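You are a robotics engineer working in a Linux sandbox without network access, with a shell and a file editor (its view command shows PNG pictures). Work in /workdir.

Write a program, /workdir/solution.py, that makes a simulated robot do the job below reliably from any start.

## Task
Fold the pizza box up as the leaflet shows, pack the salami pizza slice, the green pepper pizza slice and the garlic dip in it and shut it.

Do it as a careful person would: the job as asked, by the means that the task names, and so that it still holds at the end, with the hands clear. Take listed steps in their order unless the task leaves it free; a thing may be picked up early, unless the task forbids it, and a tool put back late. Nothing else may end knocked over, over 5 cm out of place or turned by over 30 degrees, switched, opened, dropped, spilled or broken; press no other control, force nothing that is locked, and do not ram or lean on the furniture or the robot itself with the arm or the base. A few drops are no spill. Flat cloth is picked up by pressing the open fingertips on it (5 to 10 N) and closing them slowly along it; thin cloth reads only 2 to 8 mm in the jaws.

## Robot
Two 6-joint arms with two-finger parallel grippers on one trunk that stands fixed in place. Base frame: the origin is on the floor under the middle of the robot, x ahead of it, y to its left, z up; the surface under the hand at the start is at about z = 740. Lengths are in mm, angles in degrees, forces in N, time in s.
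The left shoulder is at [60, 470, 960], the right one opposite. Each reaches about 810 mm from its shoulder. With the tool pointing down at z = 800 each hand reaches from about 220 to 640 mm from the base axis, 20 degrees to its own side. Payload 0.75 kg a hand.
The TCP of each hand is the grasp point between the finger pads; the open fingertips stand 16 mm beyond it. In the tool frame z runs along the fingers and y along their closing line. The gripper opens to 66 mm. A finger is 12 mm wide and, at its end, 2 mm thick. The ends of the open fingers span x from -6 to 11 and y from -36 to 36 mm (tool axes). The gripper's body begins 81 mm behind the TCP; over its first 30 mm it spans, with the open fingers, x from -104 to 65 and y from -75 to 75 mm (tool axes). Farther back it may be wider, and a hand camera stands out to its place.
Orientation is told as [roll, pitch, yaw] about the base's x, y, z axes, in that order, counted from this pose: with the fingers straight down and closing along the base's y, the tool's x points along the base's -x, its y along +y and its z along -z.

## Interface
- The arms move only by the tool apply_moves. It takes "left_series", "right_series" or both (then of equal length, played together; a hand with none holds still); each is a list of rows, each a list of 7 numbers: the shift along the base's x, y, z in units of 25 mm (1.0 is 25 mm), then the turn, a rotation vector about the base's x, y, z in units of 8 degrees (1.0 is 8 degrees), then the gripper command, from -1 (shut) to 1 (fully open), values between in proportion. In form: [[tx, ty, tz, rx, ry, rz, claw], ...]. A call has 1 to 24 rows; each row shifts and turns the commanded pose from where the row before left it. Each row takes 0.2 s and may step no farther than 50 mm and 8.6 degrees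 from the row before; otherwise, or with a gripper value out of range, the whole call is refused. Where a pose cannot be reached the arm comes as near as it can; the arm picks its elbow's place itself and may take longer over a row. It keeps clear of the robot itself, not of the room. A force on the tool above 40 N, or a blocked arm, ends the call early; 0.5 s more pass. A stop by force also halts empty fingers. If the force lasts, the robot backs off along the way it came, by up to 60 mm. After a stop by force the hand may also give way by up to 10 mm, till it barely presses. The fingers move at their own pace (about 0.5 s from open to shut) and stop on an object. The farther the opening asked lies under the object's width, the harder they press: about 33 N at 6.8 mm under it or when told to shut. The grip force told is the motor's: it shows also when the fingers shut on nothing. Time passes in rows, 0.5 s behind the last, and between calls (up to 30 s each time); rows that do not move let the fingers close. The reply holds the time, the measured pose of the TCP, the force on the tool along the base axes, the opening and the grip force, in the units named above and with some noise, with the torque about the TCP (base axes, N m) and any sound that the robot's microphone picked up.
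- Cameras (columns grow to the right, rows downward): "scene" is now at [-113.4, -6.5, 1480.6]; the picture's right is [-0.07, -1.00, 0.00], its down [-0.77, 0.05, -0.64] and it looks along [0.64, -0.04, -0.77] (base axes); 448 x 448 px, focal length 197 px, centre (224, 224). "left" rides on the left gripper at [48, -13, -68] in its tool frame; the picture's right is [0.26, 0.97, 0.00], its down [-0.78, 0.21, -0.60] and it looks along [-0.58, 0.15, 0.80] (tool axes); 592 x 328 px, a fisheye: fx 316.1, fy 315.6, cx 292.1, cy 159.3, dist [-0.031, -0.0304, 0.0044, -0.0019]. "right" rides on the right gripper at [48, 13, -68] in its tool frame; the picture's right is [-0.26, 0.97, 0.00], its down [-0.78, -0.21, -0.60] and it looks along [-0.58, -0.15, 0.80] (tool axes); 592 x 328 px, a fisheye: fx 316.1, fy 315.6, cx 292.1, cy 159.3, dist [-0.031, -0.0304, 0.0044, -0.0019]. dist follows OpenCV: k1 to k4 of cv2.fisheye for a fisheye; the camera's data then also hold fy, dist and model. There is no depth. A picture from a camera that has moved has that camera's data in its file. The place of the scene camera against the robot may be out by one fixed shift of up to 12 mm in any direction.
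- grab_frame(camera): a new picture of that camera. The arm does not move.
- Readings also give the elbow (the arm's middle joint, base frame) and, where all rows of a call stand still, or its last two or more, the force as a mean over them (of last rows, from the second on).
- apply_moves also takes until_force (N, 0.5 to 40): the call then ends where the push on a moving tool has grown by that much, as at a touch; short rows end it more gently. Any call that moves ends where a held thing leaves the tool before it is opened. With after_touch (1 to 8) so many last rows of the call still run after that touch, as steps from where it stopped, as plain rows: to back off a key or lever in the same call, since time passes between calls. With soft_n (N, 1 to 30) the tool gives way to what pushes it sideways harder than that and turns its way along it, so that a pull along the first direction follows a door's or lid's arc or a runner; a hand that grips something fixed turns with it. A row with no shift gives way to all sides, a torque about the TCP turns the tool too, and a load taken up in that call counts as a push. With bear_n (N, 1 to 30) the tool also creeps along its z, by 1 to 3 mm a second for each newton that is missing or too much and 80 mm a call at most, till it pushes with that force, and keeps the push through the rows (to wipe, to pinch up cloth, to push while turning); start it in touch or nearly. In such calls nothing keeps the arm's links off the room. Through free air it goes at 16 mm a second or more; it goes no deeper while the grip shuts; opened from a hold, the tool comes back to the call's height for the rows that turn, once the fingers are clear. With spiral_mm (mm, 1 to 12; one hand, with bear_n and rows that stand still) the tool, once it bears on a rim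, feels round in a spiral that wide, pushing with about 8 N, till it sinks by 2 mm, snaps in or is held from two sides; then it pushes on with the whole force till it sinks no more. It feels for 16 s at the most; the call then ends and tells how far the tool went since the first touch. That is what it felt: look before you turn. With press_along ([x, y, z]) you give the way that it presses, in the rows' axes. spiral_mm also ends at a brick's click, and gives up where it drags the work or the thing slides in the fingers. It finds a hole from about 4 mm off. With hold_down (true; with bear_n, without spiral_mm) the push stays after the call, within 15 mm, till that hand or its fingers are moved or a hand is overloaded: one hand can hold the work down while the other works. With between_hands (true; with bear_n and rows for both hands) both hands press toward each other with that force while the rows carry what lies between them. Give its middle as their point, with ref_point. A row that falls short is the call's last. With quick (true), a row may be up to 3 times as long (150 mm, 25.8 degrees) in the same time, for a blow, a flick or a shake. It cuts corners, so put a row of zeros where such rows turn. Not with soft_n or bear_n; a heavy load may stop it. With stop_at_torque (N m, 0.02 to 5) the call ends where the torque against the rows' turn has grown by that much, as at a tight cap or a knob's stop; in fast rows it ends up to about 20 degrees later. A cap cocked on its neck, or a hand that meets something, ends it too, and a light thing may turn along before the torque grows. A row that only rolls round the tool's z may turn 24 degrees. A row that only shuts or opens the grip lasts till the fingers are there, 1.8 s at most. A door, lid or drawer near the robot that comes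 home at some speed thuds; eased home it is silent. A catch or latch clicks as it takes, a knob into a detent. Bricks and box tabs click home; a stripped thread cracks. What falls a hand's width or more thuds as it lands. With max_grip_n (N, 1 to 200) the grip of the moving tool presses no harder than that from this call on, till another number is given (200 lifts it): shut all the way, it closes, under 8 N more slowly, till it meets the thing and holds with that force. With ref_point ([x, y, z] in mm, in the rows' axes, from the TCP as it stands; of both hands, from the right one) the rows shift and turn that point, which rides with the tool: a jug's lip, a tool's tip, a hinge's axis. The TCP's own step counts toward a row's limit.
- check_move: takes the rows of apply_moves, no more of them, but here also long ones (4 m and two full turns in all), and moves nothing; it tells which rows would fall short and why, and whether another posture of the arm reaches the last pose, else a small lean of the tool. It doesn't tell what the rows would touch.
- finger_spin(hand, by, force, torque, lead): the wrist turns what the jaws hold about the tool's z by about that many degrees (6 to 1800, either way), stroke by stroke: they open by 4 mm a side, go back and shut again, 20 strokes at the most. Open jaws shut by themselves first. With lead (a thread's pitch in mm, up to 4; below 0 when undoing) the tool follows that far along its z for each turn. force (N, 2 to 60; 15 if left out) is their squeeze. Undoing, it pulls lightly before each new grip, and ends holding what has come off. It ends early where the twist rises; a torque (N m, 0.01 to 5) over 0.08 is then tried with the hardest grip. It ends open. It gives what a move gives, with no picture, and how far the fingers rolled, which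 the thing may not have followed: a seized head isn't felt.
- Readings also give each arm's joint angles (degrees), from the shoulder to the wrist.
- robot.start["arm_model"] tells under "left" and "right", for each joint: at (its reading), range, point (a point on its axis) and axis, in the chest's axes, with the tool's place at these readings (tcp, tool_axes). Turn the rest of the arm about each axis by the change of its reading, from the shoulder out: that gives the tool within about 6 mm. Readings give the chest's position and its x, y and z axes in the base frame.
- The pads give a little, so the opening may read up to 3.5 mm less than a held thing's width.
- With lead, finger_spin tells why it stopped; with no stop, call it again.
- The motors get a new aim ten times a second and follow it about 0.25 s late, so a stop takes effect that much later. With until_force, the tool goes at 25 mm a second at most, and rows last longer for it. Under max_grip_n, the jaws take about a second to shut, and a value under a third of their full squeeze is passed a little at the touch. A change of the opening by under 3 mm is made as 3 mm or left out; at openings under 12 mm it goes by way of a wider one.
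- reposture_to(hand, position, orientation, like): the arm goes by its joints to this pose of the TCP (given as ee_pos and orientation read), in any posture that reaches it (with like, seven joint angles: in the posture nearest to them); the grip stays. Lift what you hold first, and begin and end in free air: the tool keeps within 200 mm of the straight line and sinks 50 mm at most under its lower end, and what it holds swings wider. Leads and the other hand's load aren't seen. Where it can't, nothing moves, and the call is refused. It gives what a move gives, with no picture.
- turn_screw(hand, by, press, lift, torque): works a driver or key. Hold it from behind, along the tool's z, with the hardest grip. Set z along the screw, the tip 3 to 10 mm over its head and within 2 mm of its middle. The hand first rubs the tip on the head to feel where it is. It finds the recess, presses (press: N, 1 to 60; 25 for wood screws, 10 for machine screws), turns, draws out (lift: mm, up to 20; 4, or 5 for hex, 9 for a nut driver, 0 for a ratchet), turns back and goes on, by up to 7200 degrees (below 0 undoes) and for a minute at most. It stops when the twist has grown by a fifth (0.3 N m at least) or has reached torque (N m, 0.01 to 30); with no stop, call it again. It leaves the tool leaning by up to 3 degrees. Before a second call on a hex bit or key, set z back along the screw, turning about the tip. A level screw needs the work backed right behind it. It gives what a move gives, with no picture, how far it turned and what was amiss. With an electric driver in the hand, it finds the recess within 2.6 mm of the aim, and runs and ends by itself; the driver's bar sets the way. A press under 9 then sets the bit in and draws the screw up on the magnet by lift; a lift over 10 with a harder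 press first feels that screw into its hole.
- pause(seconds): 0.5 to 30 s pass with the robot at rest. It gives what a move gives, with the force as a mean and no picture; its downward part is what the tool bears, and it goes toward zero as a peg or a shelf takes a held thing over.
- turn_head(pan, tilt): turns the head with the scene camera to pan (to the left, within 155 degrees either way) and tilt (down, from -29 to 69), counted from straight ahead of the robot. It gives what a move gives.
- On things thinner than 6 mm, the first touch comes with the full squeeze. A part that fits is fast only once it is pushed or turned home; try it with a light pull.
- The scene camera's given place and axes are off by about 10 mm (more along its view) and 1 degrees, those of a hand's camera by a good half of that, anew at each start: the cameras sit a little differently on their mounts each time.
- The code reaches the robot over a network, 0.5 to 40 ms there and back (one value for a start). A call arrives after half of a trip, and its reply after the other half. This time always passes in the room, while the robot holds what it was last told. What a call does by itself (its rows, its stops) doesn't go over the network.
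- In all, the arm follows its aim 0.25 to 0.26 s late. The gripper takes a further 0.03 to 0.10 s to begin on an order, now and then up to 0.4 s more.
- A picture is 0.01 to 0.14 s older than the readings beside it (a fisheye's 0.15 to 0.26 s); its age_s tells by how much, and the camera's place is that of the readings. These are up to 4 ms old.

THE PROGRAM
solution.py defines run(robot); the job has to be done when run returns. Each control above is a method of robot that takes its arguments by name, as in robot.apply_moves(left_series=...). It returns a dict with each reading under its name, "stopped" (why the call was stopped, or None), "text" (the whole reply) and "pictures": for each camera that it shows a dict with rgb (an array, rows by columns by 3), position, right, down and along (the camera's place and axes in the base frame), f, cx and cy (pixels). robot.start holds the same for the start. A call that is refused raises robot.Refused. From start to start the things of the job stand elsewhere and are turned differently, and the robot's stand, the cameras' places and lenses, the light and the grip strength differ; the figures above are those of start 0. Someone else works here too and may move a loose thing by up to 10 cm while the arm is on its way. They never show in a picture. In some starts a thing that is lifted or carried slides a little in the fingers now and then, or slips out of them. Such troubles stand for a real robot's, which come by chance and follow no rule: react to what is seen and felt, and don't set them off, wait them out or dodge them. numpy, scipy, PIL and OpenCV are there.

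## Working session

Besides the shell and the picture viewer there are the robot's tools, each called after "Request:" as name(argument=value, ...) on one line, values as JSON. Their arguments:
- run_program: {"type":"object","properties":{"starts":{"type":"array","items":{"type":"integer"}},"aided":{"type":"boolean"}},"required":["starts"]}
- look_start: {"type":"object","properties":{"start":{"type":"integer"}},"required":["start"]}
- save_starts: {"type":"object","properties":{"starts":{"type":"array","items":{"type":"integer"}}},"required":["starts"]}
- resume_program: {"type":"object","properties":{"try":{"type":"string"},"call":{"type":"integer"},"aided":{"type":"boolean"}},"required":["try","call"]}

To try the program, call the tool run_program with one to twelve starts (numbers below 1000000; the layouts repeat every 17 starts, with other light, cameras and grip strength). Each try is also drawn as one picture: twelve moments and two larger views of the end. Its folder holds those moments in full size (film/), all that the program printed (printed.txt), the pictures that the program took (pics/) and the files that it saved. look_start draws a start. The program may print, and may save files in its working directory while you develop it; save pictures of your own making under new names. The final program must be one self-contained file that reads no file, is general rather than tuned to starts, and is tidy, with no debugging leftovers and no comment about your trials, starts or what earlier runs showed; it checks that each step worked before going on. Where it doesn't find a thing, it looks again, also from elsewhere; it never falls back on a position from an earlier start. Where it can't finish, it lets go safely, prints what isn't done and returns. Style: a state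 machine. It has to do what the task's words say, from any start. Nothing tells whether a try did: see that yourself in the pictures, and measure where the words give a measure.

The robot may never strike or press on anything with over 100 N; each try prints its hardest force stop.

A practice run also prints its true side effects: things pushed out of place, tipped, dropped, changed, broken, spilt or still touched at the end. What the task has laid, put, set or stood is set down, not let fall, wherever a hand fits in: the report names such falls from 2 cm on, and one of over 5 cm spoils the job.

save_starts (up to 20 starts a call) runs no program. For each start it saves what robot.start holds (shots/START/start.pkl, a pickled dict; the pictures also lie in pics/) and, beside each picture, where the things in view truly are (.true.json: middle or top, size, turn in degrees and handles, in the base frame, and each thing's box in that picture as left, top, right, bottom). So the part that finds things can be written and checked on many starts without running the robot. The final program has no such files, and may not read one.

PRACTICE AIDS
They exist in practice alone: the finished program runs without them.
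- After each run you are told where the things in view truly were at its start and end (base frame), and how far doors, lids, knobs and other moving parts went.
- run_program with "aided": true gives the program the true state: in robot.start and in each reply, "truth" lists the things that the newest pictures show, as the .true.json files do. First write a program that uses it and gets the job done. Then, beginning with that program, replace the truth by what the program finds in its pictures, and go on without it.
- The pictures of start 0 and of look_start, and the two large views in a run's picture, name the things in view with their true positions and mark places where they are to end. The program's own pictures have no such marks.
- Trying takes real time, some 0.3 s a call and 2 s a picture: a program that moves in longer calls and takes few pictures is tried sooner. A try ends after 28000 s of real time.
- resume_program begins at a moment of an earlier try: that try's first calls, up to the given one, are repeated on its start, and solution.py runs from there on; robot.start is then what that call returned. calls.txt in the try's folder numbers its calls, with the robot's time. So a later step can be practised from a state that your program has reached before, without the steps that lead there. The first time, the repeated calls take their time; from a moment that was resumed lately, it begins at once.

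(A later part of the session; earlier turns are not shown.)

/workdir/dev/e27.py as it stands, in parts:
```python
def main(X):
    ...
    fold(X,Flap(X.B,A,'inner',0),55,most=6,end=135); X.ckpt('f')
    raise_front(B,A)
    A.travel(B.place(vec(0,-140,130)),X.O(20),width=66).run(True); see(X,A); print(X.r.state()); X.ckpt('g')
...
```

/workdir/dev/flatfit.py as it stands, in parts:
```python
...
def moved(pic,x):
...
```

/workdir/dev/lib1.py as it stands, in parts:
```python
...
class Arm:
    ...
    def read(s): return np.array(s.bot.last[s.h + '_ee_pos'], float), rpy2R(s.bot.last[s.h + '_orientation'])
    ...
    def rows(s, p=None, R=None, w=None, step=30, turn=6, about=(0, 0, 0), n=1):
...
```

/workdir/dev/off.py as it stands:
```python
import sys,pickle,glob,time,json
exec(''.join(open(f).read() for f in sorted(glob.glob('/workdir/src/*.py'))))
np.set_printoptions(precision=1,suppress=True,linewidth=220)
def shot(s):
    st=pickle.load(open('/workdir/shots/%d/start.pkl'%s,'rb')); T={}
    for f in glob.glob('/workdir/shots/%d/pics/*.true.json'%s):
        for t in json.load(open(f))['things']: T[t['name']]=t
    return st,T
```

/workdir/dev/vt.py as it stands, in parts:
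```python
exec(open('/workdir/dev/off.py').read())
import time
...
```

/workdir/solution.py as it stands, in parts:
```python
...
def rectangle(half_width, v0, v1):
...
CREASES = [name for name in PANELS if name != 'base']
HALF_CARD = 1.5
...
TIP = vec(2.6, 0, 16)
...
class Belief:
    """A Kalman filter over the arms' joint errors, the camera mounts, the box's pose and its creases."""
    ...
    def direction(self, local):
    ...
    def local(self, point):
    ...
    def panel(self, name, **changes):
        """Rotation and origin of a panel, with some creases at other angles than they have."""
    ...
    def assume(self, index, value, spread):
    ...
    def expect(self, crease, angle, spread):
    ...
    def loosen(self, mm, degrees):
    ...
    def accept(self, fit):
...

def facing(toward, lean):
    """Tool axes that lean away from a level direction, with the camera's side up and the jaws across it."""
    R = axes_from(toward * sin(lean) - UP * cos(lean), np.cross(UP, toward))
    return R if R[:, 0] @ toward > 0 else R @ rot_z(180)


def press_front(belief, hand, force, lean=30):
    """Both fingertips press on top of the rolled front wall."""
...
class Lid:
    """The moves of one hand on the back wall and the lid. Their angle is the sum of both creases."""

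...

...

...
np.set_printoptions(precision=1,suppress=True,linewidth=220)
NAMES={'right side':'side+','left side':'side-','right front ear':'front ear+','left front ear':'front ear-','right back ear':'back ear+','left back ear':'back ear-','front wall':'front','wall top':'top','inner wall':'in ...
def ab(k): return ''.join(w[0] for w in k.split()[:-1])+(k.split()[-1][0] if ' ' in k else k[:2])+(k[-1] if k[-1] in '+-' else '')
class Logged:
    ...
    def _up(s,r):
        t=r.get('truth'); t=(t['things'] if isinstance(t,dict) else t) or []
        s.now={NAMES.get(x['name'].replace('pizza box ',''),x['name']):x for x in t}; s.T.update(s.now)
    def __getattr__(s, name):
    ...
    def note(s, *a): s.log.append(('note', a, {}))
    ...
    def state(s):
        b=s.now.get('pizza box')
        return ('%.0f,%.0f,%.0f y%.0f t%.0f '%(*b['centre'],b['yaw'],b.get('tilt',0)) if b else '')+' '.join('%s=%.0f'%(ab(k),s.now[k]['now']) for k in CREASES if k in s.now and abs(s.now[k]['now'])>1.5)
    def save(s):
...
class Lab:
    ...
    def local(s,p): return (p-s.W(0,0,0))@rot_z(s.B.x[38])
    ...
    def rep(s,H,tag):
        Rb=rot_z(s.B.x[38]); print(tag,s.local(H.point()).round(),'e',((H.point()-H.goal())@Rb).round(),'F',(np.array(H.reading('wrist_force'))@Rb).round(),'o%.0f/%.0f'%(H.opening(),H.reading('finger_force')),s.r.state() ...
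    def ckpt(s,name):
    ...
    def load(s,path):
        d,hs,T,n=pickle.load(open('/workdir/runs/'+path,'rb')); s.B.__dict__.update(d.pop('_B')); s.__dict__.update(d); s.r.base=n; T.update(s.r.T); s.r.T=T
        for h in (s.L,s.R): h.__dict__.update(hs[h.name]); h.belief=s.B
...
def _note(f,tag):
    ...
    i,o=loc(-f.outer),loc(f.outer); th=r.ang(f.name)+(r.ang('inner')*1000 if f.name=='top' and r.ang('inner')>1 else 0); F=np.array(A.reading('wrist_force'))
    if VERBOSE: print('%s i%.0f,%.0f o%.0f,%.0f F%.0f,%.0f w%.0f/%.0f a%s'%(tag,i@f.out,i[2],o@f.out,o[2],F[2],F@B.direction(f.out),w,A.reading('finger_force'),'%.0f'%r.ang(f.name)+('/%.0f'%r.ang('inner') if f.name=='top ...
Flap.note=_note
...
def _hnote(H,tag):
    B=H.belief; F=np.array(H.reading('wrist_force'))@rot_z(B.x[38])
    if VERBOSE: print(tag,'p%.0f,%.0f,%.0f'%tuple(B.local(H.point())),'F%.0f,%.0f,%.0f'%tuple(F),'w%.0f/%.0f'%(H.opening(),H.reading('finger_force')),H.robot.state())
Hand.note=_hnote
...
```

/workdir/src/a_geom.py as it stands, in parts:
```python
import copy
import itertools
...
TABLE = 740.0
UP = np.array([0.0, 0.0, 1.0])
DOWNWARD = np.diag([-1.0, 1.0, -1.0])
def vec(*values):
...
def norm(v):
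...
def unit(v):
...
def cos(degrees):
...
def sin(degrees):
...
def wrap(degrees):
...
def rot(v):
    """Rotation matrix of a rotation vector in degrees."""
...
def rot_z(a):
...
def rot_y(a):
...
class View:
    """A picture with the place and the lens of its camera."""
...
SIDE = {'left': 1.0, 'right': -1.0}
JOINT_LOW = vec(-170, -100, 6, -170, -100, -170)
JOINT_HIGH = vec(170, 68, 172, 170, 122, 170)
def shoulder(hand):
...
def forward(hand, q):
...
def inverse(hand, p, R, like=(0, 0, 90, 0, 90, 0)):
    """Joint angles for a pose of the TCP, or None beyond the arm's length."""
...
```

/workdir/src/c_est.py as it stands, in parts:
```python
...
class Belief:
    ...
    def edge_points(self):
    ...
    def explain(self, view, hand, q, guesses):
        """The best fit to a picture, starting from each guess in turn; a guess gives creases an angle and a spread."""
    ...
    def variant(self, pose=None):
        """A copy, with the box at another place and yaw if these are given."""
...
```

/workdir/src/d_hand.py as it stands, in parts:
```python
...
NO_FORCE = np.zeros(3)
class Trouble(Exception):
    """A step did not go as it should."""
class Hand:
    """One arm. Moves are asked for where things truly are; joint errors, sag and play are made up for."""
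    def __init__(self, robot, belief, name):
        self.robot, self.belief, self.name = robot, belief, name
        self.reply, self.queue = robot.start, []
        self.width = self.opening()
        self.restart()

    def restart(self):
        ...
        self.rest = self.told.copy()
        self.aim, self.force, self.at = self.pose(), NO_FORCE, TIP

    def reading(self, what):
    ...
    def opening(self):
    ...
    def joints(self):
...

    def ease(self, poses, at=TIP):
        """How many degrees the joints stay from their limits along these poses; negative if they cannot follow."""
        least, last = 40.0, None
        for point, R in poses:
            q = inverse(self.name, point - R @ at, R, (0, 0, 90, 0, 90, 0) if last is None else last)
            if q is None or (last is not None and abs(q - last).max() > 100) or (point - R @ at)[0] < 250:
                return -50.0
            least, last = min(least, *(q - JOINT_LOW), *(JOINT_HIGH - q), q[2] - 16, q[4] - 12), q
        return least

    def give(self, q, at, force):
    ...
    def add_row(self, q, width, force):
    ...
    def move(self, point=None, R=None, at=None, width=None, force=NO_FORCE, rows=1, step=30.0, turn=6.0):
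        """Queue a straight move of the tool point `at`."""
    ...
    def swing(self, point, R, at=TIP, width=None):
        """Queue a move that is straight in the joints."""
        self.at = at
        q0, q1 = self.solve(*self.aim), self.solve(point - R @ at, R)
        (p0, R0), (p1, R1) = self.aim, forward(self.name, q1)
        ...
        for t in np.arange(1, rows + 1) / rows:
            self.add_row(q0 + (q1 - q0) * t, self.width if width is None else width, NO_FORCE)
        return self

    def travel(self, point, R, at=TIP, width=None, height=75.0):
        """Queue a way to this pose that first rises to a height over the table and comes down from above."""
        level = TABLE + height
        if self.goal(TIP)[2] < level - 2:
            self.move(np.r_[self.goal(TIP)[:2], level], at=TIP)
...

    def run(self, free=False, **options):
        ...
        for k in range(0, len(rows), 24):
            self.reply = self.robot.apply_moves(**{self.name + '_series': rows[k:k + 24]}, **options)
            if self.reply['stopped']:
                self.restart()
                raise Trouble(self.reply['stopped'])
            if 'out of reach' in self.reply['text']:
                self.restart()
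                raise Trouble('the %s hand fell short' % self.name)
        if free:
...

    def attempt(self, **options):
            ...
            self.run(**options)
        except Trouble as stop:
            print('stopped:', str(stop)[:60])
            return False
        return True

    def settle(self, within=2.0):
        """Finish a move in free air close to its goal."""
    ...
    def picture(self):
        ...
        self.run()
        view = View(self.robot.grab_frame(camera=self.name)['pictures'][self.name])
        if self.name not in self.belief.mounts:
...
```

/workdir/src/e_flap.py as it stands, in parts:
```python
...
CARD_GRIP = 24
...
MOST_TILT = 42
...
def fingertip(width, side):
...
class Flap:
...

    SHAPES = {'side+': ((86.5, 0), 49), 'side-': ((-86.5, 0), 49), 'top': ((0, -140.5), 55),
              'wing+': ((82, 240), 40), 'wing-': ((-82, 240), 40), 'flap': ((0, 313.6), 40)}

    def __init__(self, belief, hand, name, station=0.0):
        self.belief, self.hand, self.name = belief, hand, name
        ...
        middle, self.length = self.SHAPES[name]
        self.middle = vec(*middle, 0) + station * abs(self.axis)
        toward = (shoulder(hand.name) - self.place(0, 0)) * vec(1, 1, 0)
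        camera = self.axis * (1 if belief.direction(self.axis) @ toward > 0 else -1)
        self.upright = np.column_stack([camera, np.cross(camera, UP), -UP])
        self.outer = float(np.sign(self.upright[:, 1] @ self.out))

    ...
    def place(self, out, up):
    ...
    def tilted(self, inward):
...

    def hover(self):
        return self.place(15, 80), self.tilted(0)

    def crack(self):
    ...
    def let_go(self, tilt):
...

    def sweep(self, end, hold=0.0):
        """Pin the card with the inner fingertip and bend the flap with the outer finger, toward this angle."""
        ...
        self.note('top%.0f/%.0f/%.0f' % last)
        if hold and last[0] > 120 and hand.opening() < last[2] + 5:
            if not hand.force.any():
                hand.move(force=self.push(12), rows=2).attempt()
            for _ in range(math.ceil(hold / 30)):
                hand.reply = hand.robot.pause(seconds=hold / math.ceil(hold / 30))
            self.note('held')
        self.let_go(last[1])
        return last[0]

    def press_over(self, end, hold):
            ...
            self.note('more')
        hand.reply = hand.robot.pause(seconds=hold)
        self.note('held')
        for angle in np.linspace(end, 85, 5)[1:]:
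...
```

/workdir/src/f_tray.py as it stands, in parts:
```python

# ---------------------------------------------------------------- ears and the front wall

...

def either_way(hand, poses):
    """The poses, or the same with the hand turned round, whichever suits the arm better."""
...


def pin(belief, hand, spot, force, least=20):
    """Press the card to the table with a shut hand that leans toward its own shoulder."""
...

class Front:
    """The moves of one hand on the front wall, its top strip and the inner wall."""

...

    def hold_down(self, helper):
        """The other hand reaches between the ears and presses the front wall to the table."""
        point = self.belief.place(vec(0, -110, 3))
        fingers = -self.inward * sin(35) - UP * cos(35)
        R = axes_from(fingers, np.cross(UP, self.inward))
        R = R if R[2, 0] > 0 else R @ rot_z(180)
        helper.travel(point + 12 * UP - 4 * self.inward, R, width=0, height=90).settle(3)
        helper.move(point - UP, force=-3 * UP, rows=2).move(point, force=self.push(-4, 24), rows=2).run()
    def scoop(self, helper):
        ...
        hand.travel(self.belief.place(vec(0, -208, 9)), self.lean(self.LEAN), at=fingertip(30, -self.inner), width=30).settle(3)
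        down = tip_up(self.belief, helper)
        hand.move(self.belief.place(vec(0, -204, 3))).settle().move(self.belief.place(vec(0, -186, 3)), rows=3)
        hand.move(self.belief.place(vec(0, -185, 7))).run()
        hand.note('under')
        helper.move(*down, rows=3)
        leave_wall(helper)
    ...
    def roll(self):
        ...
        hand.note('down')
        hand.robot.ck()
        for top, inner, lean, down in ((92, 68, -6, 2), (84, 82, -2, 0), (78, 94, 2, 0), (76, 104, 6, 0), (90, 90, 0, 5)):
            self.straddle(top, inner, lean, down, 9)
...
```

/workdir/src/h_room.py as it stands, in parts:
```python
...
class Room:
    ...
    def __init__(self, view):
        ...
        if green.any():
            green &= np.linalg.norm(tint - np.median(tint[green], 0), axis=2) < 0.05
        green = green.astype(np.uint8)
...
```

View /tmp/a.png

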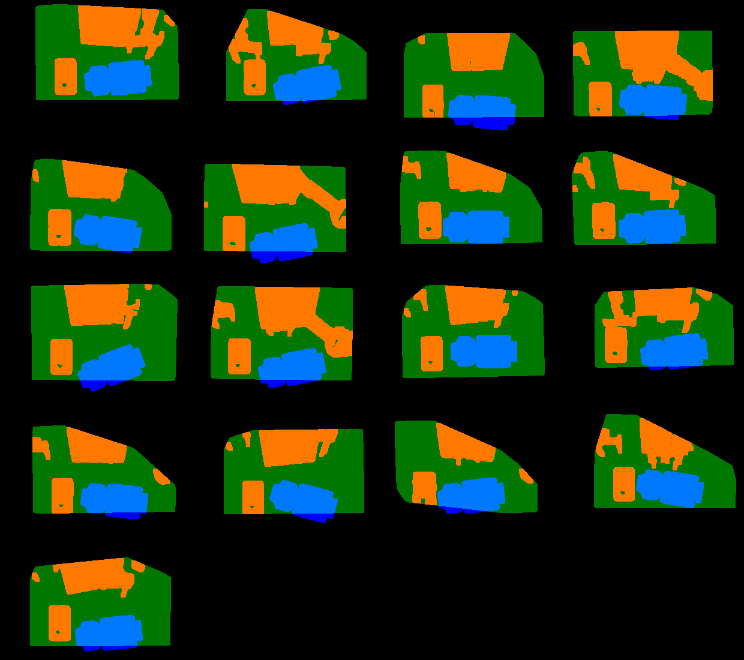

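```bash
cd /workdir; mkdir -p dev/old; cp -r src dev/old/src_054; cp dev/aid.py dev/old/aid_054.py; python3 - <<'E'
def sub(path, pairs):
    s=open(path).read()
    for a,b in pairs:
        assert a in s,(path,a[:60])
        s=s.replace(a,b,1)
    open(path,'w').write(s)
sub('src/h_room.py',[("axis=2) < 0.05","axis=2) < 0.06")])
sub('src/d_hand.py',[
('''        self.reply, self.queue = robot.start, []
''','''        self.reply, self.queue, self.clicks = robot.start, [], 0
'''),
('''        self.aim, self.force, self.at = self.pose(), NO_FORCE, TIP
''','''        self.aim, self.force, self.at, self.queue = self.pose(), NO_FORCE, TIP, []
'''),
('''    def ease(self, poses, at=TIP):
        """How many degrees the joints stay from their limits along these poses; negative if they cannot follow."""
        least, last = 40.0, None
        for point, R in poses:
            q = inverse(self.name, point - R @ at, R, (0, 0, 90, 0, 90, 0) if last is None else last)
            if q is None or (last is not None and abs(q - last).max() > 100) or (point - R @ at)[0] < 250:
                return -50.0
            least, last = min(least, *(q - JOINT_LOW), *(JOINT_HIGH - q), q[2] - 16, q[4] - 12), q
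        return least
''','''    def margins(self, poses):
        """How many degrees the joints have kept from their limits up to each pose; negative once they cannot follow."""
        least, last = 40.0, None
        for point, R in poses:
            p = point - R @ TIP
            q = inverse(self.name, p, R, (0, 0, 90, 0, 90, 0) if last is None else last)
            if q is None or (last is not None and abs(q - last).max() > 100):
                yield -50.0
                return
            least, last = min(least, *(q - JOINT_LOW), *(JOINT_HIGH - q), q[2] - 16, q[4] - 12, (p[0] - 250) / 2), q
            yield least

    def ease(self, poses):
        return min(self.margins(poses))

    def homeward(self, point):
        return unit((shoulder(self.name) - point) * vec(1, 1, 0))

    def vantage(self, point, heading):
        """A pose of the fingertips at a point, from which the camera looks roughly along a level direction."""
        yaw, axis = math.degrees(math.atan2(heading[1], heading[0])), np.cross(UP, self.homeward(point))
        poses = [(point, rot(axis * lean) @ rot_z(yaw + turn) @ DOWNWARD)
                 for turn in (0, -25, 25, -50, 50) for lean in (0, 10, 20, 30, 40)]
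        return max(poses, key=lambda pose: min(10, self.ease([pose])))
'''),
('''        """Queue a move that is straight in the joints."""
        self.at = at
''','''        """Queue a move that is straight in the joints, but does not sag between its ends."""
        self.at, floor = at, min(self.goal(TIP)[2], (point + R @ (TIP - at))[2])
'''),
('''            self.add_row(q0 + (q1 - q0) * t, self.width if width is None else width, NO_FORCE)
''','''            q = q0 + (q1 - q0) * t
            p, R = forward(self.name, q)
            sag = floor - (p + R @ TIP)[2]
            raised = inverse(self.name, p + sag * UP, R, q) if sag > 3 and q[4] > 20 else None
            self.add_row(q if raised is None else raised, self.width if width is None else width, NO_FORCE)
'''),
('''        level = TABLE + height
''','''        level = max(TABLE + height, self.belief.edge_points()[:, 2].max() + 20)
'''),
('''            self.reply = self.robot.apply_moves(**{self.name + '_series': rows[k:k + 24]}, **options)
''','''            try:
                self.reply = self.robot.apply_moves(**{self.name + '_series': rows[k:k + 24]}, **options)
            except self.robot.Refused as refusal:
                self.restart()
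                raise Trouble(str(refusal))
            self.clicks += self.reply['text'].count('click')
'''),
('''        except Trouble as stop:
            print('stopped:', str(stop)[:60])
            return False
        return True
''','''        except Trouble:
            return False
        return True

    def wait(self, seconds):
        self.reply = self.robot.pause(seconds=seconds)
'''),
])
sub('src/e_flap.py',[
('''    SHAPES = {'side+': ((86.5, 0), 49), 'side-': ((-86.5, 0), 49), 'top': ((0, -140.5), 55),
              'wing+'
'''[:-1],'''    SHAPES = {'side+': ((86.5, 0), 49), 'side-': ((-86.5, 0), 49),
              'wing+\''''),
('def __init__(self, belief, hand, name, station=0.0):','def __init__(self, belief, hand, name):'),
("vec(*middle, 0) + station * abs(self.axis)","vec(*middle, 0)"),
('''        toward = (shoulder(hand.name) - self.place(0, 0)) * vec(1, 1, 0)
        camera = self.axis * (1 if belief.direction(self.axis) @ toward > 0 else -1)
''','''        camera = self.axis * (1 if belief.direction(self.axis) @ hand.homeward(self.place(0, 0)) > 0 else -1)
'''),
('''    def hover(self):
        return self.place(15, 80), self.tilted(0)
''','''    def hover(self, out=15):
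        return self.place(out, 80), self.tilted(0)

    def ease(self):
        return self.hand.ease([self.hover(), (self.place(self.length - 26, 3), self.tilted(-6)),
                               (self.place(5, 22), self.tilted(MOST_TILT)), (self.place(-25, 15), self.tilted(MOST_TILT)),
                               (self.place(-70, 10), self.tilted(-4))])
'''),
('def sweep(self, end, hold=0.0):','def sweep(self, end):'),
('''        if hold and last[0] > 120 and hand.opening() < last[2] + 5:
            if not hand.force.any():
                hand.move(force=self.push(12), rows=2).attempt()
            for _ in range(math.ceil(hold / 30)):
                hand.reply = hand.robot.pause(seconds=hold / math.ceil(hold / 30))
            self.note('held')
        self.let_go(last[1])
        return last[0]
''','''        self.let_go(last[1])
'''),
("        hand.reply = hand.robot.pause(seconds=hold)\n","        hand.wait(hold)\n"),
])
s=open('src/e_flap.py').read().rstrip()+'\n'; open('src/e_flap.py','w').write(s)
s=open('src/f_tray.py').read()
a=s.index('def pin('); b=s.index('class Front:')
s=s[:a]+'''def pin_poses(belief, hand, spot, least=20):
    """The way down for a shut hand that leans toward its own shoulder."""
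    point = belief.place(vec(*spot, 3))
    back = hand.homeward(point)
    leans = [axes_from(-UP * cos(lean) - back * sin(lean), np.cross(back, UP)) for lean in range(least, 41, 5)]
    return max(([(point + 75 * UP, R), (point, R)] for R in leans), key=lambda poses: min(11, hand.ease(poses)))


def pin(belief, hand, spot, force, least=20):
    """Press the card to the table."""
    point, R = pin_poses(belief, hand, spot, least)[-1]
    hand.travel(point + 8 * UP, R, width=0).settle(3)
    hand.move(point - UP, force=-3 * UP, rows=2).move(point, force=-force * UP, rows=2).run()


def ear_poses(belief, hand, name, angles):
    side, end = (1 if '+' in name else -1), (1 if 'back' in name else -1)
    poses = []
    for angle in angles:
        R, origin = belief.panel(name, **{name: angle})
        poses.append((origin + R @ vec(side * 118, end * 123, 0), axes_from(-side * R[:, 0], R[:, 2])))
    return either_way(hand, poses)


def fold_ear(belief, hand, name, angle, hold):
    """Take an ear by its faces and turn it well past square, so that it springs back to square."""
    start = belief.angle(name)
    there, back = np.linspace(start, angle, int(abs(angle - start) / 8) + 2), np.linspace(angle, 0.58 * angle, 8)[1:]
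    poses = ear_poses(belief, hand, name, np.r_[there, back])
    point, R = poses[0]
    hand.travel(point - 32 * R[:, 2], R, width=30).settle().move(point).settle()
    hand.move(width=0, rows=4).attempt(max_grip_n=CARD_GRIP)
    hand.note('ear')
    for point, R in poses[1:len(there)]:
        hand.move(point, R, turn=8.2)
    hand.attempt()
    hand.wait(hold)
    hand.note('turned')
    for point, R in poses[len(there):]:
        hand.move(point, R, turn=8.2)
    hand.move(width=22, rows=2).move(point - 32 * R[:, 2]).attempt()


def wall_grip(belief, hand, motion):
    """The hand's poses in that grip on a standing side wall with which it best follows a motion of the box.

    `motion` gives, for the wall on either side, the rotations and origins that the box is to go through.
    The poses end where the arm can follow no farther.
    """
    options = []
    for name, s in (('side+', 1), ('side-', -1)):
        turn, origin = belief.panel(name)
        for v, lean, flip in itertools.product((0, -40, 40), (0, -20, 20), (0, 180)) if belief.angle(name) > 65 else ():
            spot = belief.local(origin + turn @ vec(s * 115, v, 0))
            held = rot_z(-belief.x[38]) @ axes_from(turn @ vec(-s * cos(lean), sin(lean), 0), turn[:, 2]) @ rot_z(flip)
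            poses = [(place + R @ spot, R @ held) for R, place in motion(s)]
            margins = [min(25, margin) for margin in hand.margins(poses) if margin > 4]
            options.append((len(margins), margins[-1:], poses[:len(margins)]))
    return max(options, key=lambda option: option[:2])[2]


def take_wall(hand, poses):
    if len(poses) < 2:
        raise Trouble('no wall of the box is within reach')
    point, R = poses[0]
    hand.travel(point - 40 * R[:, 2], R, width=40, height=90).settle().move(point).settle()
    hand.move(width=0, rows=4).attempt(max_grip_n=CARD_GRIP)


def leave_wall(hand):
    hand.move(width=40, rows=3).move(hand.goal() - 50 * hand.aim[1][:, 2]).attempt()


def carry(belief, hand, way):
    """Slide the box by a side wall along a way of poses, as far as one grip allows."""
    poses = wall_grip(belief, hand, lambda s: [(rot_z(yaw), vec(x, y, belief.x[39])) for x, y, yaw in way])
    take_wall(hand, poses)
    for point, R in poses[1:]:
        hand.move(point, R, turn=8)
    hand.move(rows=2).attempt()
    belief.x[36:39] = way[len(poses) - 1]
    belief.loosen(6, 3)
    leave_wall(hand)


def drag(belief, hand, goal):
    """Slide the flat blank to a place under the fingertips."""
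    shift = np.r_[goal[:2] - belief.x[36:38], 0]
    ways = [pin_poses(belief, hand, spot, 0) for spot in ((0, 0), (40, 0), (-40, 0), (0, -50))]
    point, R = max(ways, key=lambda way: min(10, hand.ease(way + [(way[1][0] + shift, way[1][1])])))[1]
    hand.travel(point + 8 * UP, R, width=40).settle(3).move(point, force=-10 * UP, rows=3)
    hand.move(point + shift, force=-10 * UP + 4 * unit(shift), step=15).move(force=-10 * UP).move(hand.goal() + 70 * UP)
    belief.x[36:38] = goal[:2]
    belief.loosen(8, 5)
    hand.run(True)


def tipping(belief, hand):
    """The hand's poses on a side wall with the blank flat, and with that side lifted."""
    def rolled(s):
        turns = [rot_z(belief.x[38]) @ rot_y(-s * angle) for angle in (0, 10)]
        return [(R, belief.place(vec(-s * 105, 0, 0)) + R @ vec(s * 105, 0, 0)) for R in turns]
    return wall_grip(belief, hand, rolled)


'''+s[b:]
open('src/f_tray.py','w').write(s.rstrip()+'\n')
sub('src/f_tray.py',[
('''    def hold_down(self, helper):
        """The other hand reaches between the ears and presses the front wall to the table."""
        point = self.belief.place(vec(0, -110, 3))
        fingers = -self.inward * sin(35) - UP * cos(35)
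        R = axes_from(fingers, np.cross(UP, self.inward))
        R = R if R[2, 0] > 0 else R @ rot_z(180)
''','''    def holding_pose(self):
        return self.belief.place(vec(0, -110, 3)), facing(-self.inward, 35)

    def hold_down(self, helper):
        """The other hand reaches between the ears and presses the front wall to the table."""
        point, R = self.holding_pose()
'''),
('''        down = tip_up(self.belief, helper)
''','''        poses = tipping(self.belief, helper)
        take_wall(helper, poses)
        helper.move(*poses[1], rows=3).run()
'''),
("helper.move(*down, rows=3)","helper.move(*poses[0], rows=3)"),
("        hand.robot.ck()\n",""),
('''def either_way(''','''def facing(toward, lean):
    """Tool axes that lean away from a level direction, with the camera's side up and the jaws across it."""
    R = axes_from(toward * sin(lean) - UP * cos(lean), np.cross(UP, toward))
    return R if R[:, 0] @ toward > 0 else R @ rot_z(180)


def either_way('''),
])
E
cat > src/g_lid.py <<'E'


# ---------------------------------------------------------------- the lid

def front_pose(belief, u=0):
    return belief.place(vec(u, -86, 53)), facing(belief.direction(vec(0, 1, 0)), 30)


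def press_front(belief, hand, force, u=0):
    """Both fingertips press on top of the rolled front wall."""
    point, R = front_pose(belief, u)
    hand.travel(point + 10 * UP, R, at=vec(-2.3, 0, 16), width=24, height=100).settle(3)
    hand.move(point, force=-3 * UP, rows=2).move(force=-force * UP, rows=2).attempt()


class Lid:
    """The moves of one hand on the back wall and the lid. Their angle is the sum of both creases."""

    NOSE = vec(7.6, 0, 16)

    def __init__(self, belief, hand):
        self.belief, self.hand = belief, hand
        self.forward = belief.direction(vec(0, -1, 0))

    def angle(self):
        return self.belief.angle('back') + self.belief.angle('lid')

    def spot(self, angle, along):
        back = min(angle - self.belief.angle('lid'), 90)
        turn, origin = self.belief.panel('lid', back=back, lid=angle - back)
        return origin + turn @ vec(0, 140.5 + along, -HALF_CARD)

    def lifting(self):
        options = []
        for name, s in (('wing+', 1), ('wing-', -1)):
            poses = []
            for angle in (0, 10, 20, 30, 40, 50, 60, 70, 55, 40, 25):
                turn, origin = self.belief.panel(name, back=angle * 0.85, lid=angle * 0.15, **{name: 90})
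                lag = 15 + angle / 4
                poses.append((origin + turn @ vec(s * 111, 232, 0), axes_from(turn @ vec(-s * cos(lag), -sin(lag), 0), turn[:, 2])))
            options.append(either_way(self.hand, poses))
        return max(options, key=self.hand.ease)

    def lift(self):
        """Take a wing by its faces and lift the lid off the table with it."""
        poses = self.lifting()
        take_wall(self.hand, poses)
        for point, R in poses[1:]:
            self.hand.move(point, R)
        self.hand.attempt()
        leave_wall(self.hand)

    def contact(self, angle):
        """The pose of the shut fingers that bear on the lid from behind; while it is low, its end rests on their flank."""
        lean = np.interp(angle, (15, 40, 100, 180), (28, 40, 40, 22))
        depth, slope = np.interp(angle, (10, 25, 60, 100, 180), (28, 36, 36, 53, 13)), max(angle, 101 - lean)
        return self.spot(angle, 173) - depth * (UP * sin(slope) - self.forward * cos(slope)), facing(self.forward, lean)

    def ease(self):
        point, R = self.contact(15)
        return self.hand.ease([(point - 40 * self.forward, R)] + [self.contact(angle) for angle in (15, 45, 75, 105, 135, 160, 180)])

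    def lean_on(self, angle, force=2.0, rows=1):
        self.hand.move(*self.contact(angle), at=self.NOSE, rows=rows, force=force * (self.forward * sin(angle) + UP * cos(angle)))

    def get_under(self):
        point, R = self.contact(self.angle())
        self.hand.travel(point - 40 * self.forward, R, at=self.NOSE, width=0).settle(4)
        self.hand.move(point, rows=2)

    def push(self, start, end):
        for angle in np.linspace(start, end, int(abs(end - start) / 6) + 2)[1:]:
            self.lean_on(angle)
        return self.hand
E
cat > src/j_job.py <<'E'


# ---------------------------------------------------------------- the job

EARS = ('front ear+', 'front ear-', 'back ear-', 'back ear+')
LID_SPOT, BASE_SPOT = (0, 300), (0, 20)


def one_of(crease, *angles, spread=8):
    return [{crease: (angle, spread)} for angle in angles]


def chain(creases, *states, spread=7):
    return [{crease: (angle, spread) for crease, angle in zip(creases, state)} for state in states]


class Job:
    """A state machine: each state looks, acts, checks the outcome and returns the state to go on with."""

    def __init__(self, robot):
        self.robot, self.belief, self.room = robot, Belief(), None
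        self.left, self.right = Hand(robot, self.belief, 'left'), Hand(robot, self.belief, 'right')
        self.guesses, self.pinned, self.lost = [{}], False, True
        self.state, self.visits, self.troubles = 'survey', collections.Counter(), collections.Counter()

    def run(self):
        while self.state != 'done':
            self.visits[self.state] += 1
            if self.visits[self.state] > 7 or self.troubles[self.state] > 4:
                print('Not done: the step "%s" did not work, and what follows it is left.' % self.state)
                break
            try:
                if self.lost and self.room:
                    self.find_again()
                self.state = getattr(self, self.state)()
            except Trouble as trouble:
                print('%s: %s' % (self.state, trouble))
                self.troubles[self.state] += 1
                self.withdraw()
        self.withdraw()

    # ------------------------------------------------------------ looking

    def vantage(self, hand, u, v, z=120, heading=None):
        point = self.belief.place(vec(u, v, z))
        return hand.vantage(point, -hand.homeward(point) if heading is None else self.belief.direction(vec(*heading, 0)))

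    def look(self, hand, pose):
        """Fit the box to the hand's picture from a pose, which is asked for anew if the box has moved."""
        belief = self.belief
        for _ in range(3):
            hand.travel(*pose(), width=66).run(True)
            view, before = hand.picture(), belief.x[36:38].copy()
            for mm in (2, 20):
                belief.loosen(mm, mm / 3)
                fit = belief.explain(view, hand.name, hand.joints(), self.guesses)
                self.note(hand, view, fit)
                if fit.count >= 15 and fit.share > 0.75:
                    break
            else:
                raise Trouble('the box does not look as it should')
            belief.accept(fit)
            hand.aim = hand.pose()
            if all(belief.spread(crease) < 0.75 * spread for crease, (_, spread) in self.guesses[0].items()):
                self.guesses = [{}]
            if norm(belief.x[36:38] - before) < 20:
                return

    def peek(self, hand, *where, **heading):
        self.look(hand, lambda: self.vantage(hand, *where, **heading))

    def scene(self):
        """A picture of the table with the hands out of the way; the head turns elsewhere after each failure."""
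        self.park(self.left, self.right)
        pan, tilt = ((0, 55), (-18, 60), (18, 48))[sum(self.troubles.values()) % 3]
        self.robot.turn_head(pan=pan, tilt=tilt)
        return View(self.robot.grab_frame(camera='scene')['pictures']['scene'])

    def locate(self, view):
        pose = self.room.find_box(view, self.belief) + np.r_[self.room.offset, 0]
        for index, value, spread in zip((36, 37, 38), pose, (14, 14, 3)):
            self.belief.assume(index, value, spread)
        return pose

    def find_again(self):
        self.locate(self.scene())
        self.peek(self.right, 0, 0, 150)
        self.lost = False

    # ------------------------------------------------------------ moving the hands and the box

    def park(self, *hands):
        for hand in hands:
            point = vec(310, 560 * SIDE[hand.name], 940)
            if norm(hand.goal(TIP) - point) > 30:
                hand.move(hand.goal() - 15 * hand.aim[1][:, 2])
                hand.travel(point, DOWNWARD, width=66, height=130).run(True)
            self.pinned = self.pinned and hand is not self.left

    def withdraw(self):
        """Let go of whatever is held and take both hands away."""
        self.lost, self.pinned = True, False
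        for hand in (self.right, self.left):
            for _ in range(3):
                try:
                    hand.restart()
                    hand.move(width=min(66, hand.opening() + 12), rows=2).attempt()
                    self.park(hand)
                    break
                except Trouble as trouble:
                    print('withdrawing: %s' % trouble)

    def hold(self, spot):
        if not self.pinned:
            self.peek(self.left, 0, spot[1] + 40 * (1 if spot[1] > 100 else -2))
            pin(self.belief, self.left, spot, 22)
            self.pinned = True

    def best_pose(self, need, usual):
        """The pose near a usual one that leaves the next step enough reach and room; None if the box is at one."""
        belief, now = self.belief, self.belief.x[36:39]
        card, flat = belief.local(belief.edge_points())[::3], max(belief.angle('side+'), belief.angle('side-')) < 65

        def distance(pose):
            return norm(pose[:2] - usual[:2]) / 20 + (0 if flat else abs(wrap(pose[2] - usual[2])) / 8)

        def cost(pose):
            slack = self.room.slack(card, pose) - 10
            return distance(pose) + max(0, 10 - (min(slack, need(belief.variant(pose))) if slack > -20 else slack - 60))

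        least, best = cost(now) - 3.5, None
        yaws = [now[2]] if flat else usual[2] + np.arange(-24, 25, 8)
        for pose in sorted((vec(usual[0] + dx, usual[1] + dy, yaw) for dx in range(-75, 136, 15)
                            for dy in range(-120, 121, 20) for yaw in yaws), key=distance):
            if distance(pose) > least:
                break
            if (value := cost(pose)) < least:
                least, best = value, pose
        return best, flat

    def arrange(self, need, *usual):
        for _ in range(4):
            goal, flat = self.best_pose(need, vec(*usual))
            if goal is None:
                return
            self.park(self.left)
            self.peek(self.right, 0, 0)
            if flat:
                drag(self.belief, self.right, goal)
            else:
                carry(self.belief, self.right, self.room.route(self.belief, goal))
            self.peek(self.right, 0, 0)

    def flap_need(self, name, spot):
        def need(belief):
            flap = Flap(belief, self.right, name)
            return min(flap.ease(), self.left.ease(pin_poses(belief, self.left, spot)),
                       self.room.inside(flap.place(flap.length + 8, 0)))
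        return need

    def ears_need(self, belief):
        return min(self.left.ease(pin_poses(belief, self.left, LID_SPOT)),
                   *[self.right.ease(ear_poses(belief, self.right, name, (0, 55, 110, 165))) for name in EARS])

    def front_need(self, belief):
        front = Front(belief, self.left)
        return min(front.ease(front.upright) + 2, self.right.ease([front.holding_pose()]), self.left.ease([front_pose(belief)]),
                   *[self.room.inside(belief.place(vec(u, 0, 0))) + 20 for u in (-88, 88)])

    def lid_need(self, belief):
        lid = Lid(belief, self.right)
        slots = [(belief.place(vec(u, 0, 10)), DOWNWARD) for u in (-36, 36)]
        return min(lid.ease(), self.right.ease(lid.lifting()), self.left.ease([front_pose(belief)]), self.left.ease(slots) + 5)

    def crease(self, name, goal, over, hold, spot, *usual):
        """Crack a flat flap, sweep it up and press it over, till it stays at the goal by itself."""
        def flap():
            return Flap(self.belief, self.right, name)

        out = -40 if self.belief.angle(name) > 78 else 15
        for _ in range(9):
            if self.guesses == [{}]:
                self.arrange(self.flap_need(name, spot), *usual)
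            self.hold(spot)
            self.look(self.right, lambda: flap().hover(out))
            angle, out = self.belief.angle(name), 15
            if angle >= goal and self.belief.spread(name) < 5:
                return
            if self.belief.spread(name) >= 5:
                out = -40
            elif self.best_pose(self.flap_need(name, spot), vec(*usual))[0] is not None:
                continue
            elif angle < 14:
                self.guesses = one_of(name, 28, 4)
                flap().crack()
            elif angle < 55:
                self.guesses = one_of(name, 70, 45, 22)
                flap().sweep(140)
            else:
                self.guesses, out = one_of(name, 92, 70), -40
                flap().press_over(over, hold)
                over, hold = min(over + 6, 168), min(hold + 8, 30)
        raise Trouble('the %s does not stay up' % name)

    # ------------------------------------------------------------ the states

    def survey(self):
        self.room = None
        view = self.scene()
        self.room = room = Room(view)
        pose = self.locate(view)
        room.mark_things(view, self.belief)
        for u, v, z, heading in ((0, 0, 170, (0.7, 0.7)), (0, -40, 120, (0.8, -0.6)), (20, 60, 110, (-0.2, 1))):
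            self.peek(self.right, u, v, z, heading=heading)
        room.offset, self.lost = self.belief.x[36:38] - pose[:2], False
        return 'fold_sides'

    def fold_sides(self):
        for name in ('side+', 'side-'):
            if self.belief.angle(name) < 80 or name in self.guesses[0]:
                self.crease(name, 80, 160, 20, LID_SPOT, 420, -285, 0)
        return 'fold_ears'

    def fold_ears(self):
        for name in EARS:
            s, end = (1 if '+' in name else -1), (1 if 'back' in name else -1)
            for attempt in range(4):
                if self.belief.angle(name) > 86 and name not in self.guesses[0]:
                    break
                self.arrange(self.ears_need, 405, -295, 0)
                self.hold(LID_SPOT)
                self.peek(self.right, s * 20, end * 60, 95, heading=(s * 0.8, end * 0.6))
                self.guesses = one_of(name, 92, 60, 0)
                fold_ear(self.belief, self.right, name, 160 + 2 * attempt, 8 + 7 * attempt)
                self.peek(self.right, s * -10, end * 50, 90, heading=(s * 0.8, end * 0.6))
            else:
                raise Trouble('the %s does not stay in' % name)
        return 'raise_front'

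    def raise_front(self):
        belief, left, right = self.belief, self.left, self.right
        self.arrange(self.front_need, 375, -90, 173)
        self.peek(right, 0, -60)
        self.peek(left, 0, -240, 110, heading=(0, 1))
        front = Front(belief, left)
        self.guesses = chain(('front', 'top', 'inner'), (33, 33, 0), (0, 30, 0), (33, 0, 0), (0, 0, 0))
        front.scoop(right)
        front.hold_down(right)
        front.bend_top()
        right.move(right.goal() + 20 * UP).move(right.goal() + 60 * UP + 60 * front.inward).run(True)
        pin(belief, right, (0, 45), 24, 15)
        front.raise_wall()
        self.peek(left, 0, -220, 130, heading=(0, 1))
        return 'roll_front' if belief.angle('front') > 18 else 'raise_front'

    def roll_front(self):
        belief, left = self.belief, self.left
        if norm(self.right.goal(TIP) - belief.place(vec(0, 45, 3))) > 25:
            self.peek(self.right, 0, 0)
            pin(belief, self.right, (0, 45), 24, 15)
            self.peek(left, 0, -220, 130, heading=(0, 1))
        self.guesses, left.clicks = chain(('front', 'top', 'inner'), (90, 80, 100), (55, 55, 40), (40, 40, 10)), 0
        Front(belief, left).roll()
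        self.peek(left, 0, -170, 120, heading=(0, 1))
        return 'lock_front' if belief.angle('front') > 80 else 'roll_front'

    def lock_front(self):
        for u, force in ((0, 22), (35, 26), (-35, 26)):
            if self.left.clicks < 2 or u == 0:
                press_front(self.belief, self.left, force, u)
                self.left.move(self.left.goal() + 30 * UP, rows=2).run()
        if not self.left.clicks:
            return 'roll_front'
        for crease in ('front', 'top', 'inner', 'side+', 'side-', 'front ear+', 'front ear-'):
            self.belief.expect(crease, 90, 1.5)
        self.guesses = [{}]
        self.park(self.left)
        return 'crease_lid'

    def crease_lid(self):
        for name, goal, over, hold in (('wing+', 85, 146, 6), ('wing-', 85, 146, 6), ('flap', 100, 162, 20)):
            if self.belief.angle(name) < goal or name in self.guesses[0]:
                self.crease(name, goal, over, hold, BASE_SPOT, 430, -70, 180)
        return 'raise_lid'

    def behind_lid(self):
        self.peek(self.right, 0, 340, 170 + self.belief.angle('back'), heading=(0, -1))

    def steady_front(self):
        self.peek(self.left, 0, -150, heading=(0, 1))
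        press_front(self.belief, self.left, 22)

    def raise_lid(self):
        lid = Lid(self.belief, self.right)
        if lid.angle() < 10:
            self.arrange(self.lid_need, 400, 0, 180)
        self.steady_front()
        self.behind_lid()
        lid = Lid(self.belief, self.right)
        if lid.angle() < 10:
            self.guesses = chain(('back', 'lid'), (14, 0), (0, 0), spread=4)
            lid.lift()
        elif lid.angle() < 30:
            self.guesses = chain(('back', 'lid'), (42, 0), (30, 15), (14, 0))
            lid.get_under()
            lid.push(lid.angle(), 100)
            lid.push(100, 25).move(self.right.goal() - 50 * lid.forward).attempt()
        else:
            return 'pack'
        self.behind_lid()
        return 'pack' if lid.angle() >= 30 else 'raise_lid'

    def pack(self):
        return 'shut'

    def shut(self):
        left, right = self.left, self.right
        self.steady_front()
        self.behind_lid()
        lid = Lid(self.belief, right)
        self.guesses = chain(('back', 'lid'), (88, 90), (60, 45), (45, 20), spread=5)
        lid.get_under()
        lid.push(lid.angle(), 150).run()
        left.move(left.goal() + 10 * UP).move(left.goal() + 80 * lid.forward + 30 * UP).run(True)
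        lid.push(150, 180).attempt()
        right.note('down')
        lid.lean_on(183, 8, 3)
        right.move(force=right.force).attempt()
        right.wait(20)
        right.note('held')
        right.move(right.goal() + 40 * UP, rows=8).move(right.goal() + 60 * UP).run()
        self.park(right)
        self.peek(left, 0, -170, 90, heading=(0, 1))
        return 'done' if lid.angle() > 172 else 'shut'


def run(robot):
    Job(robot).run()
E
sed -i 's/^import copy$/import collections\nimport copy/' src/a_geom.py
cat > dev/aid.py <<'E'

import pickle, traceback, time
np.set_printoptions(precision=1,suppress=True,linewidth=220)
NAMES={'right side':'side+','left side':'side-','right front ear':'front ear+','left front ear':'front ear-','right back ear':'back ear+','left back ear':'back ear-','front wall':'front','wall top':'top','inner wall':'inner','back wall':'back','lid':'lid','right lid wing':'wing+','left lid wing':'wing-','lid flap':'flap'}
def ab(k): return ''.join(w[0] for w in k.split()[:-1])+(k.split()[-1][0] if ' ' in k else k[:2])+(k[-1] if k[-1] in '+-' else '')
_print=print; OUT=[]
def print(*a,**k):
    with open('log.txt','a') as f: _print(*a,**k,file=f)
class Logged:
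    def __init__(s, robot):
        s._r = robot; s.start = robot.start; s.Refused = robot.Refused; s.log = [('start', {}, robot.start)]; s.T={}; s.now={}; s.n=0; s.clock=0; s._up(robot.start)
    def _up(s,r):
        t=r.get('truth'); t=(t['things'] if isinstance(t,dict) else t) or []; s.clock=r.get('clock',s.clock)
        s.now={NAMES.get(x['name'].replace('pizza box ',''),x['name']):x for x in t}; s.T.update(s.now)
    def __getattr__(s, name):
        if name.startswith('__'): raise AttributeError(name)
        f = getattr(s._r, name)
        def g(**kw):
            try: r = f(**kw)
            except s.Refused as e: print('REFUSED',str(e)[:200]); raise
            s.n+=1
            for line in r['text'].splitlines():
                if line.startswith('heard'): print('#%d'%s.n,line)
            if r.get('stopped'): print('#%d STOP'%s.n,r['stopped'][:90])
            if 'out of reach' in r['text']: print('#%d SHORT'%s.n,r['text'][:200].replace('\n',' '))
            s.log.append((name, kw, r)); s._up(r); return r
        return g
    def ang(s,n): return s.T[n]['now'] if n in s.T else -99
    def state(s,only=None):
        b=s.now.get('pizza box')
        return ('%.0f,%.0f,%.0f y%.0f t%.0f '%(*b['centre'],b['yaw'],b.get('tilt',0)) if b else '')+' '.join('%s=%.0f'%(ab(k),s.now[k]['now']) for k in only or CREASES if k in s.now and abs(s.now[k]['now'])>1.5)
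    def save(s):
        with open('log.pkl', 'wb') as f: pickle.dump(s.log, f)
def _fnote(f,tag):
    A=f.hand; B=f.belief; w=A.opening(); r=A.robot
    loc=lambda s:B.local(A.point(fingertip(w,s)))-f.middle
    i,o=loc(-f.outer),loc(f.outer); F=np.array(A.reading('wrist_force'))
    print('  #%d %s %s i%.0f,%.0f o%.0f,%.0f F%.0f,%.0f w%.0f/%.0f a%.0f'%(r.n,f.name,tag,i@f.out,i[2],o@f.out,o[2],F[2],F@B.direction(f.out),w,A.reading('finger_force'),r.ang(f.name)))
Flap.note=_fnote
def _hnote(H,tag):
    B=H.belief; F=np.array(H.reading('wrist_force'))@rot_z(B.x[38])
    print('  #%d'%H.robot.n,tag,'p%.0f,%.0f,%.0f'%tuple(B.local(H.point())),'F%.0f,%.0f,%.0f'%tuple(F),'w%.0f/%.0f'%(H.opening(),H.reading('finger_force')),H.robot.state())
Hand.note=_hnote
def _jnote(J,H,view,fit):
    r=J.robot; B=J.belief; b=r.now.get('pizza box'); r.log.append(('note',('belief',H.name,H.joints(),B.x.copy(),B.cov.copy(),dict(B.mounts),J.guesses),{}))
    d=fit.x[36:39]-vec(*b['centre'][:2],b['yaw']) if b else np.zeros(3); d[2]=wrap(d[2])
    show=[k for k,c in enumerate(CREASES) if c in J.guesses[0] or (c in r.now and abs(fit.x[40+k]-r.ang(c))>8)]
    print(' #%d look %s n%d %.2f s%.1f at %.0f,%.0f,%.0f off %.0f,%.0f,%.1f z%.1f'%(r.n,H.name[0],fit.count,fit.share,fit.surprise,*fit.x[36:39],*d,fit.x[39]-740),
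          ' '.join('%s=%.0f~%.0f(%.0f)'%(ab(CREASES[k]),fit.x[40+k],fit.cov[40+k,40+k]**.5,r.ang(CREASES[k])) for k in show))
Job.note=_jnote
def ckpt(J,name):
    r=J.robot; hs=(J.left,J.right); keep=[(h.robot,h.reply) for h in hs]; J.robot=None
    for h in hs: h.robot=None; h.reply={k:v for k,v in h.reply.items() if k!='pictures'}
    pickle.dump((J,r.T,r.n),open('ck_%d.pkl'%r.n,'wb')); J.robot=r
    for h in hs: h.robot=r
    print('== %s CK %d t=%.0f'%(name,r.n,r.clock),r.state())
def load(r,path):
    J,T,r.n=pickle.load(open('/workdir/runs/'+path,'rb')); T.update(r.T); r.T=T; J.robot=r
    for h in (J.left,J.right): h.robot=r
    return J
UNTIL=None
class Enough(Exception): pass
def _wrap(name,is_state):
    f=getattr(Job,name)
    def g(J,*a,**k):
        if is_state and name==UNTIL: ckpt(J,name); raise Enough()
        ckpt(J,name+(' '+a[0] if a and isinstance(a[0],str) else '')); return f(J,*a,**k)
    setattr(Job,name,g)
for _n in ('survey','fold_sides','fold_ears','raise_front','roll_front','lock_front','crease_lid','raise_lid','pack','shut'): _wrap(_n,True)
_wrap('crease',False)
def main(r): Job(r).run()
def run(robot):
    r = Logged(robot); t=time.time()
    try: main(r)
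    except Enough: pass
    except Exception: print(''.join(traceback.format_exc().splitlines(True)[-9:])); _print('CRASH')
    finally: print('END t=%.0f real=%.0f'%(r.clock,time.time()-t),r.state()); r.save()
E
cat > dev/mk.sh <<'E'
#!/bin/bash
cd /workdir; cat src/*.py dev/aid.py "$@" > solution.py; python3 -m py_compile solution.py && echo built
E
dev/mk.sh
cat > /tmp/t.py <<'E'
exec(open('/workdir/dev/off.py').read())
class Fake:
    pass
def true_room(s,T):
    st,_=shot(s); sal=T['salami pizza slice']['centre']; bx,by=sal[0]-92,sal[1]
    room=Room.__new__(Room); room.offset=np.zeros(2); c=lambda x,y:tuple(np.round((vec(x,y)-Room.CORNER)/5).astype(int).tolist())
    room.top=cv2.rectangle(np.zeros(Room.SHAPE,np.uint8),c(max(235,bx-190),by-940),c(bx+595,by+250),1,-1)
    room.depth=room.distances(room.top)-room.distances(1-room.top)
    tk=cv2.rectangle(np.zeros(Room.SHAPE,np.uint8),c(bx-140,by-85),c(bx+140,by+85),1,-1); cv2.rectangle(tk,c(bx+255,by-520),c(bx+600,by-125),1,-1)
    room.gaps=room.distances(1-tk); return room,bx,by
for s in map(int,sys.argv[1:]):
    st,T=shot(s); r=Fake(); r.start=st; J=Job(r); J.room,bx,by=true_room(s,T); B=J.belief; b=T['pizza box']; B.x[36:39]=(*b['centre'][:2],b['yaw'])
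    out='%2d (%.0f,%.0f)'%(s,bx,by); t=time.time()
    for tag,need,usual,after in [('s+',J.flap_need('side+',LID_SPOT),(420,-285,0),{'side+':85}),('s-',J.flap_need('side-',LID_SPOT),(420,-285,0),{'side-':85}),
        ('ears',J.ears_need,(405,-295,0),{e:92 for e in EARS}),('T',J.front_need,(375,-90,173),dict(front=90,top=90,inner=90)),
        ('w+',J.flap_need('wing+',BASE_SPOT),(430,-70,180),{'wing+':92}),('w-',J.flap_need('wing-',BASE_SPOT),(430,-70,180),{'wing-':92}),('fl',J.flap_need('flap',BASE_SPOT),(430,-70,180),{'flap':102}),('lid',J.lid_need,(400,0,180),{})]:
        g,flat=J.best_pose(need,vec(*usual)); x=''
        if g is not None:
            if not flat:
                try:
                    way=J.room.route(B,g); p=wall_grip(B,J.right,lambda s:[(rot_z(yaw),vec(x,y,740)) for x,y,yaw in way]); card=B.local(B.edge_points())[::3]
                    if len(p)<len(way) or tag=='T': x=' [%d/%d m%.0f]'%(len(p),len(way),min(J.room.slack(card,w) for w in way))
                except Trouble as e: x=' [NOROOM]'
            B.x[36:39]=g
        out+=' | %s %s e%.0f%s'%(tag,'-' if g is None else '%.0f,%.0f,%.0f'%tuple(g),need(B),x)
        for k,v in after.items(): B.expect(k,v,1)
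    print(out,'%.0fs'%(time.time()-t))
E
cp /tmp/t.py dev/plan.py; python3 dev/plan.py 0 1 2 3 5 8 11 13 15
```

```text
built
 0 (544,243) | s+ 465,-225,5 e-0 | s- 510,-325,0 e8 | ears 420,-295,0 e13 | T 435,-90,165 e8 [40/40 m14] | w+ 430,-70,196 e8 | w- 475,-30,172 e11 | fl 430,-70,180 e10 | lid 415,20,180 e4 6s
 1 (550,241) | s+ 390,-165,10 e3 | s- 510,-325,0 e8 | ears 420,-295,0 e13 | T 435,-90,165 e7 [40/40 m14] | w+ 430,-70,196 e8 | w- 475,-30,172 e11 | fl 430,-70,180 e10 | lid 415,20,180 e4 6s
 2 (350,290) | s+ 420,-245,-5 e15 | s- - e16 | ears 405,-295,0 e12 | T 375,-70,173 e11 [65/65 m12] | w+ 430,-70,180 e10 | w- 445,10,180 e11 | fl 430,-70,180 e10 | lid 385,20,180 e10 1s
 3 (348,452) | s+ 420,-245,-5 e15 | s- - e16 | ears 405,-295,0 e12 | T 375,-70,173 e11 [52/52 m14] | w+ 430,-70,180 e10 | w- 445,10,180 e11 | fl 430,-70,180 e10 | lid 385,20,180 e10 1s
 5 (350,391) | s+ 405,-165,11 e3 | s- 420,-285,0 e11 | ears - e14 | T 375,-70,173 e11 [56/56 m12] | w+ 430,-70,180 e10 | w- 445,10,180 e11 | fl 430,-70,180 e10 | lid 385,20,180 e10 1s
 8 (400,291) | s+ 495,-285,22 e-21 | s- 420,-285,0 e11 | ears - e14 | T 375,-70,173 e11 [60/60 m10] | w+ 430,-70,180 e10 | w- 475,-30,172 e11 | fl 430,-70,180 e10 | lid 385,20,180 e10 1s
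11 (542,302) | s+ 405,-185,7 e7 | s- 495,-305,16 e9 | ears 405,-295,0 e12 | T 435,-50,173 e9 [43/43 m14] | w+ 415,-70,196 e9 | w- 475,-30,172 e11 | fl 430,-70,180 e10 | lid 400,20,180 e7 3s
13 (350,241) | s+ 375,-245,-15 e21 | s- 420,-285,0 e11 | ears - e14 | T 345,-90,173 e9 [69/69 m12] | w+ 430,-70,180 e10 | w- 445,10,180 e11 | fl 430,-70,180 e10 | lid 385,20,180 e10 1s
15 (450,241) | s+ 435,-265,-8 e14 | s- - e16 | ears 405,-295,0 e12 | T 345,-90,173 e9 [56/56 m8] | w+ 430,-70,180 e10 | w- 475,-30,172 e11 | fl 430,-70,180 e10 | lid 385,20,180 e10 1s
```

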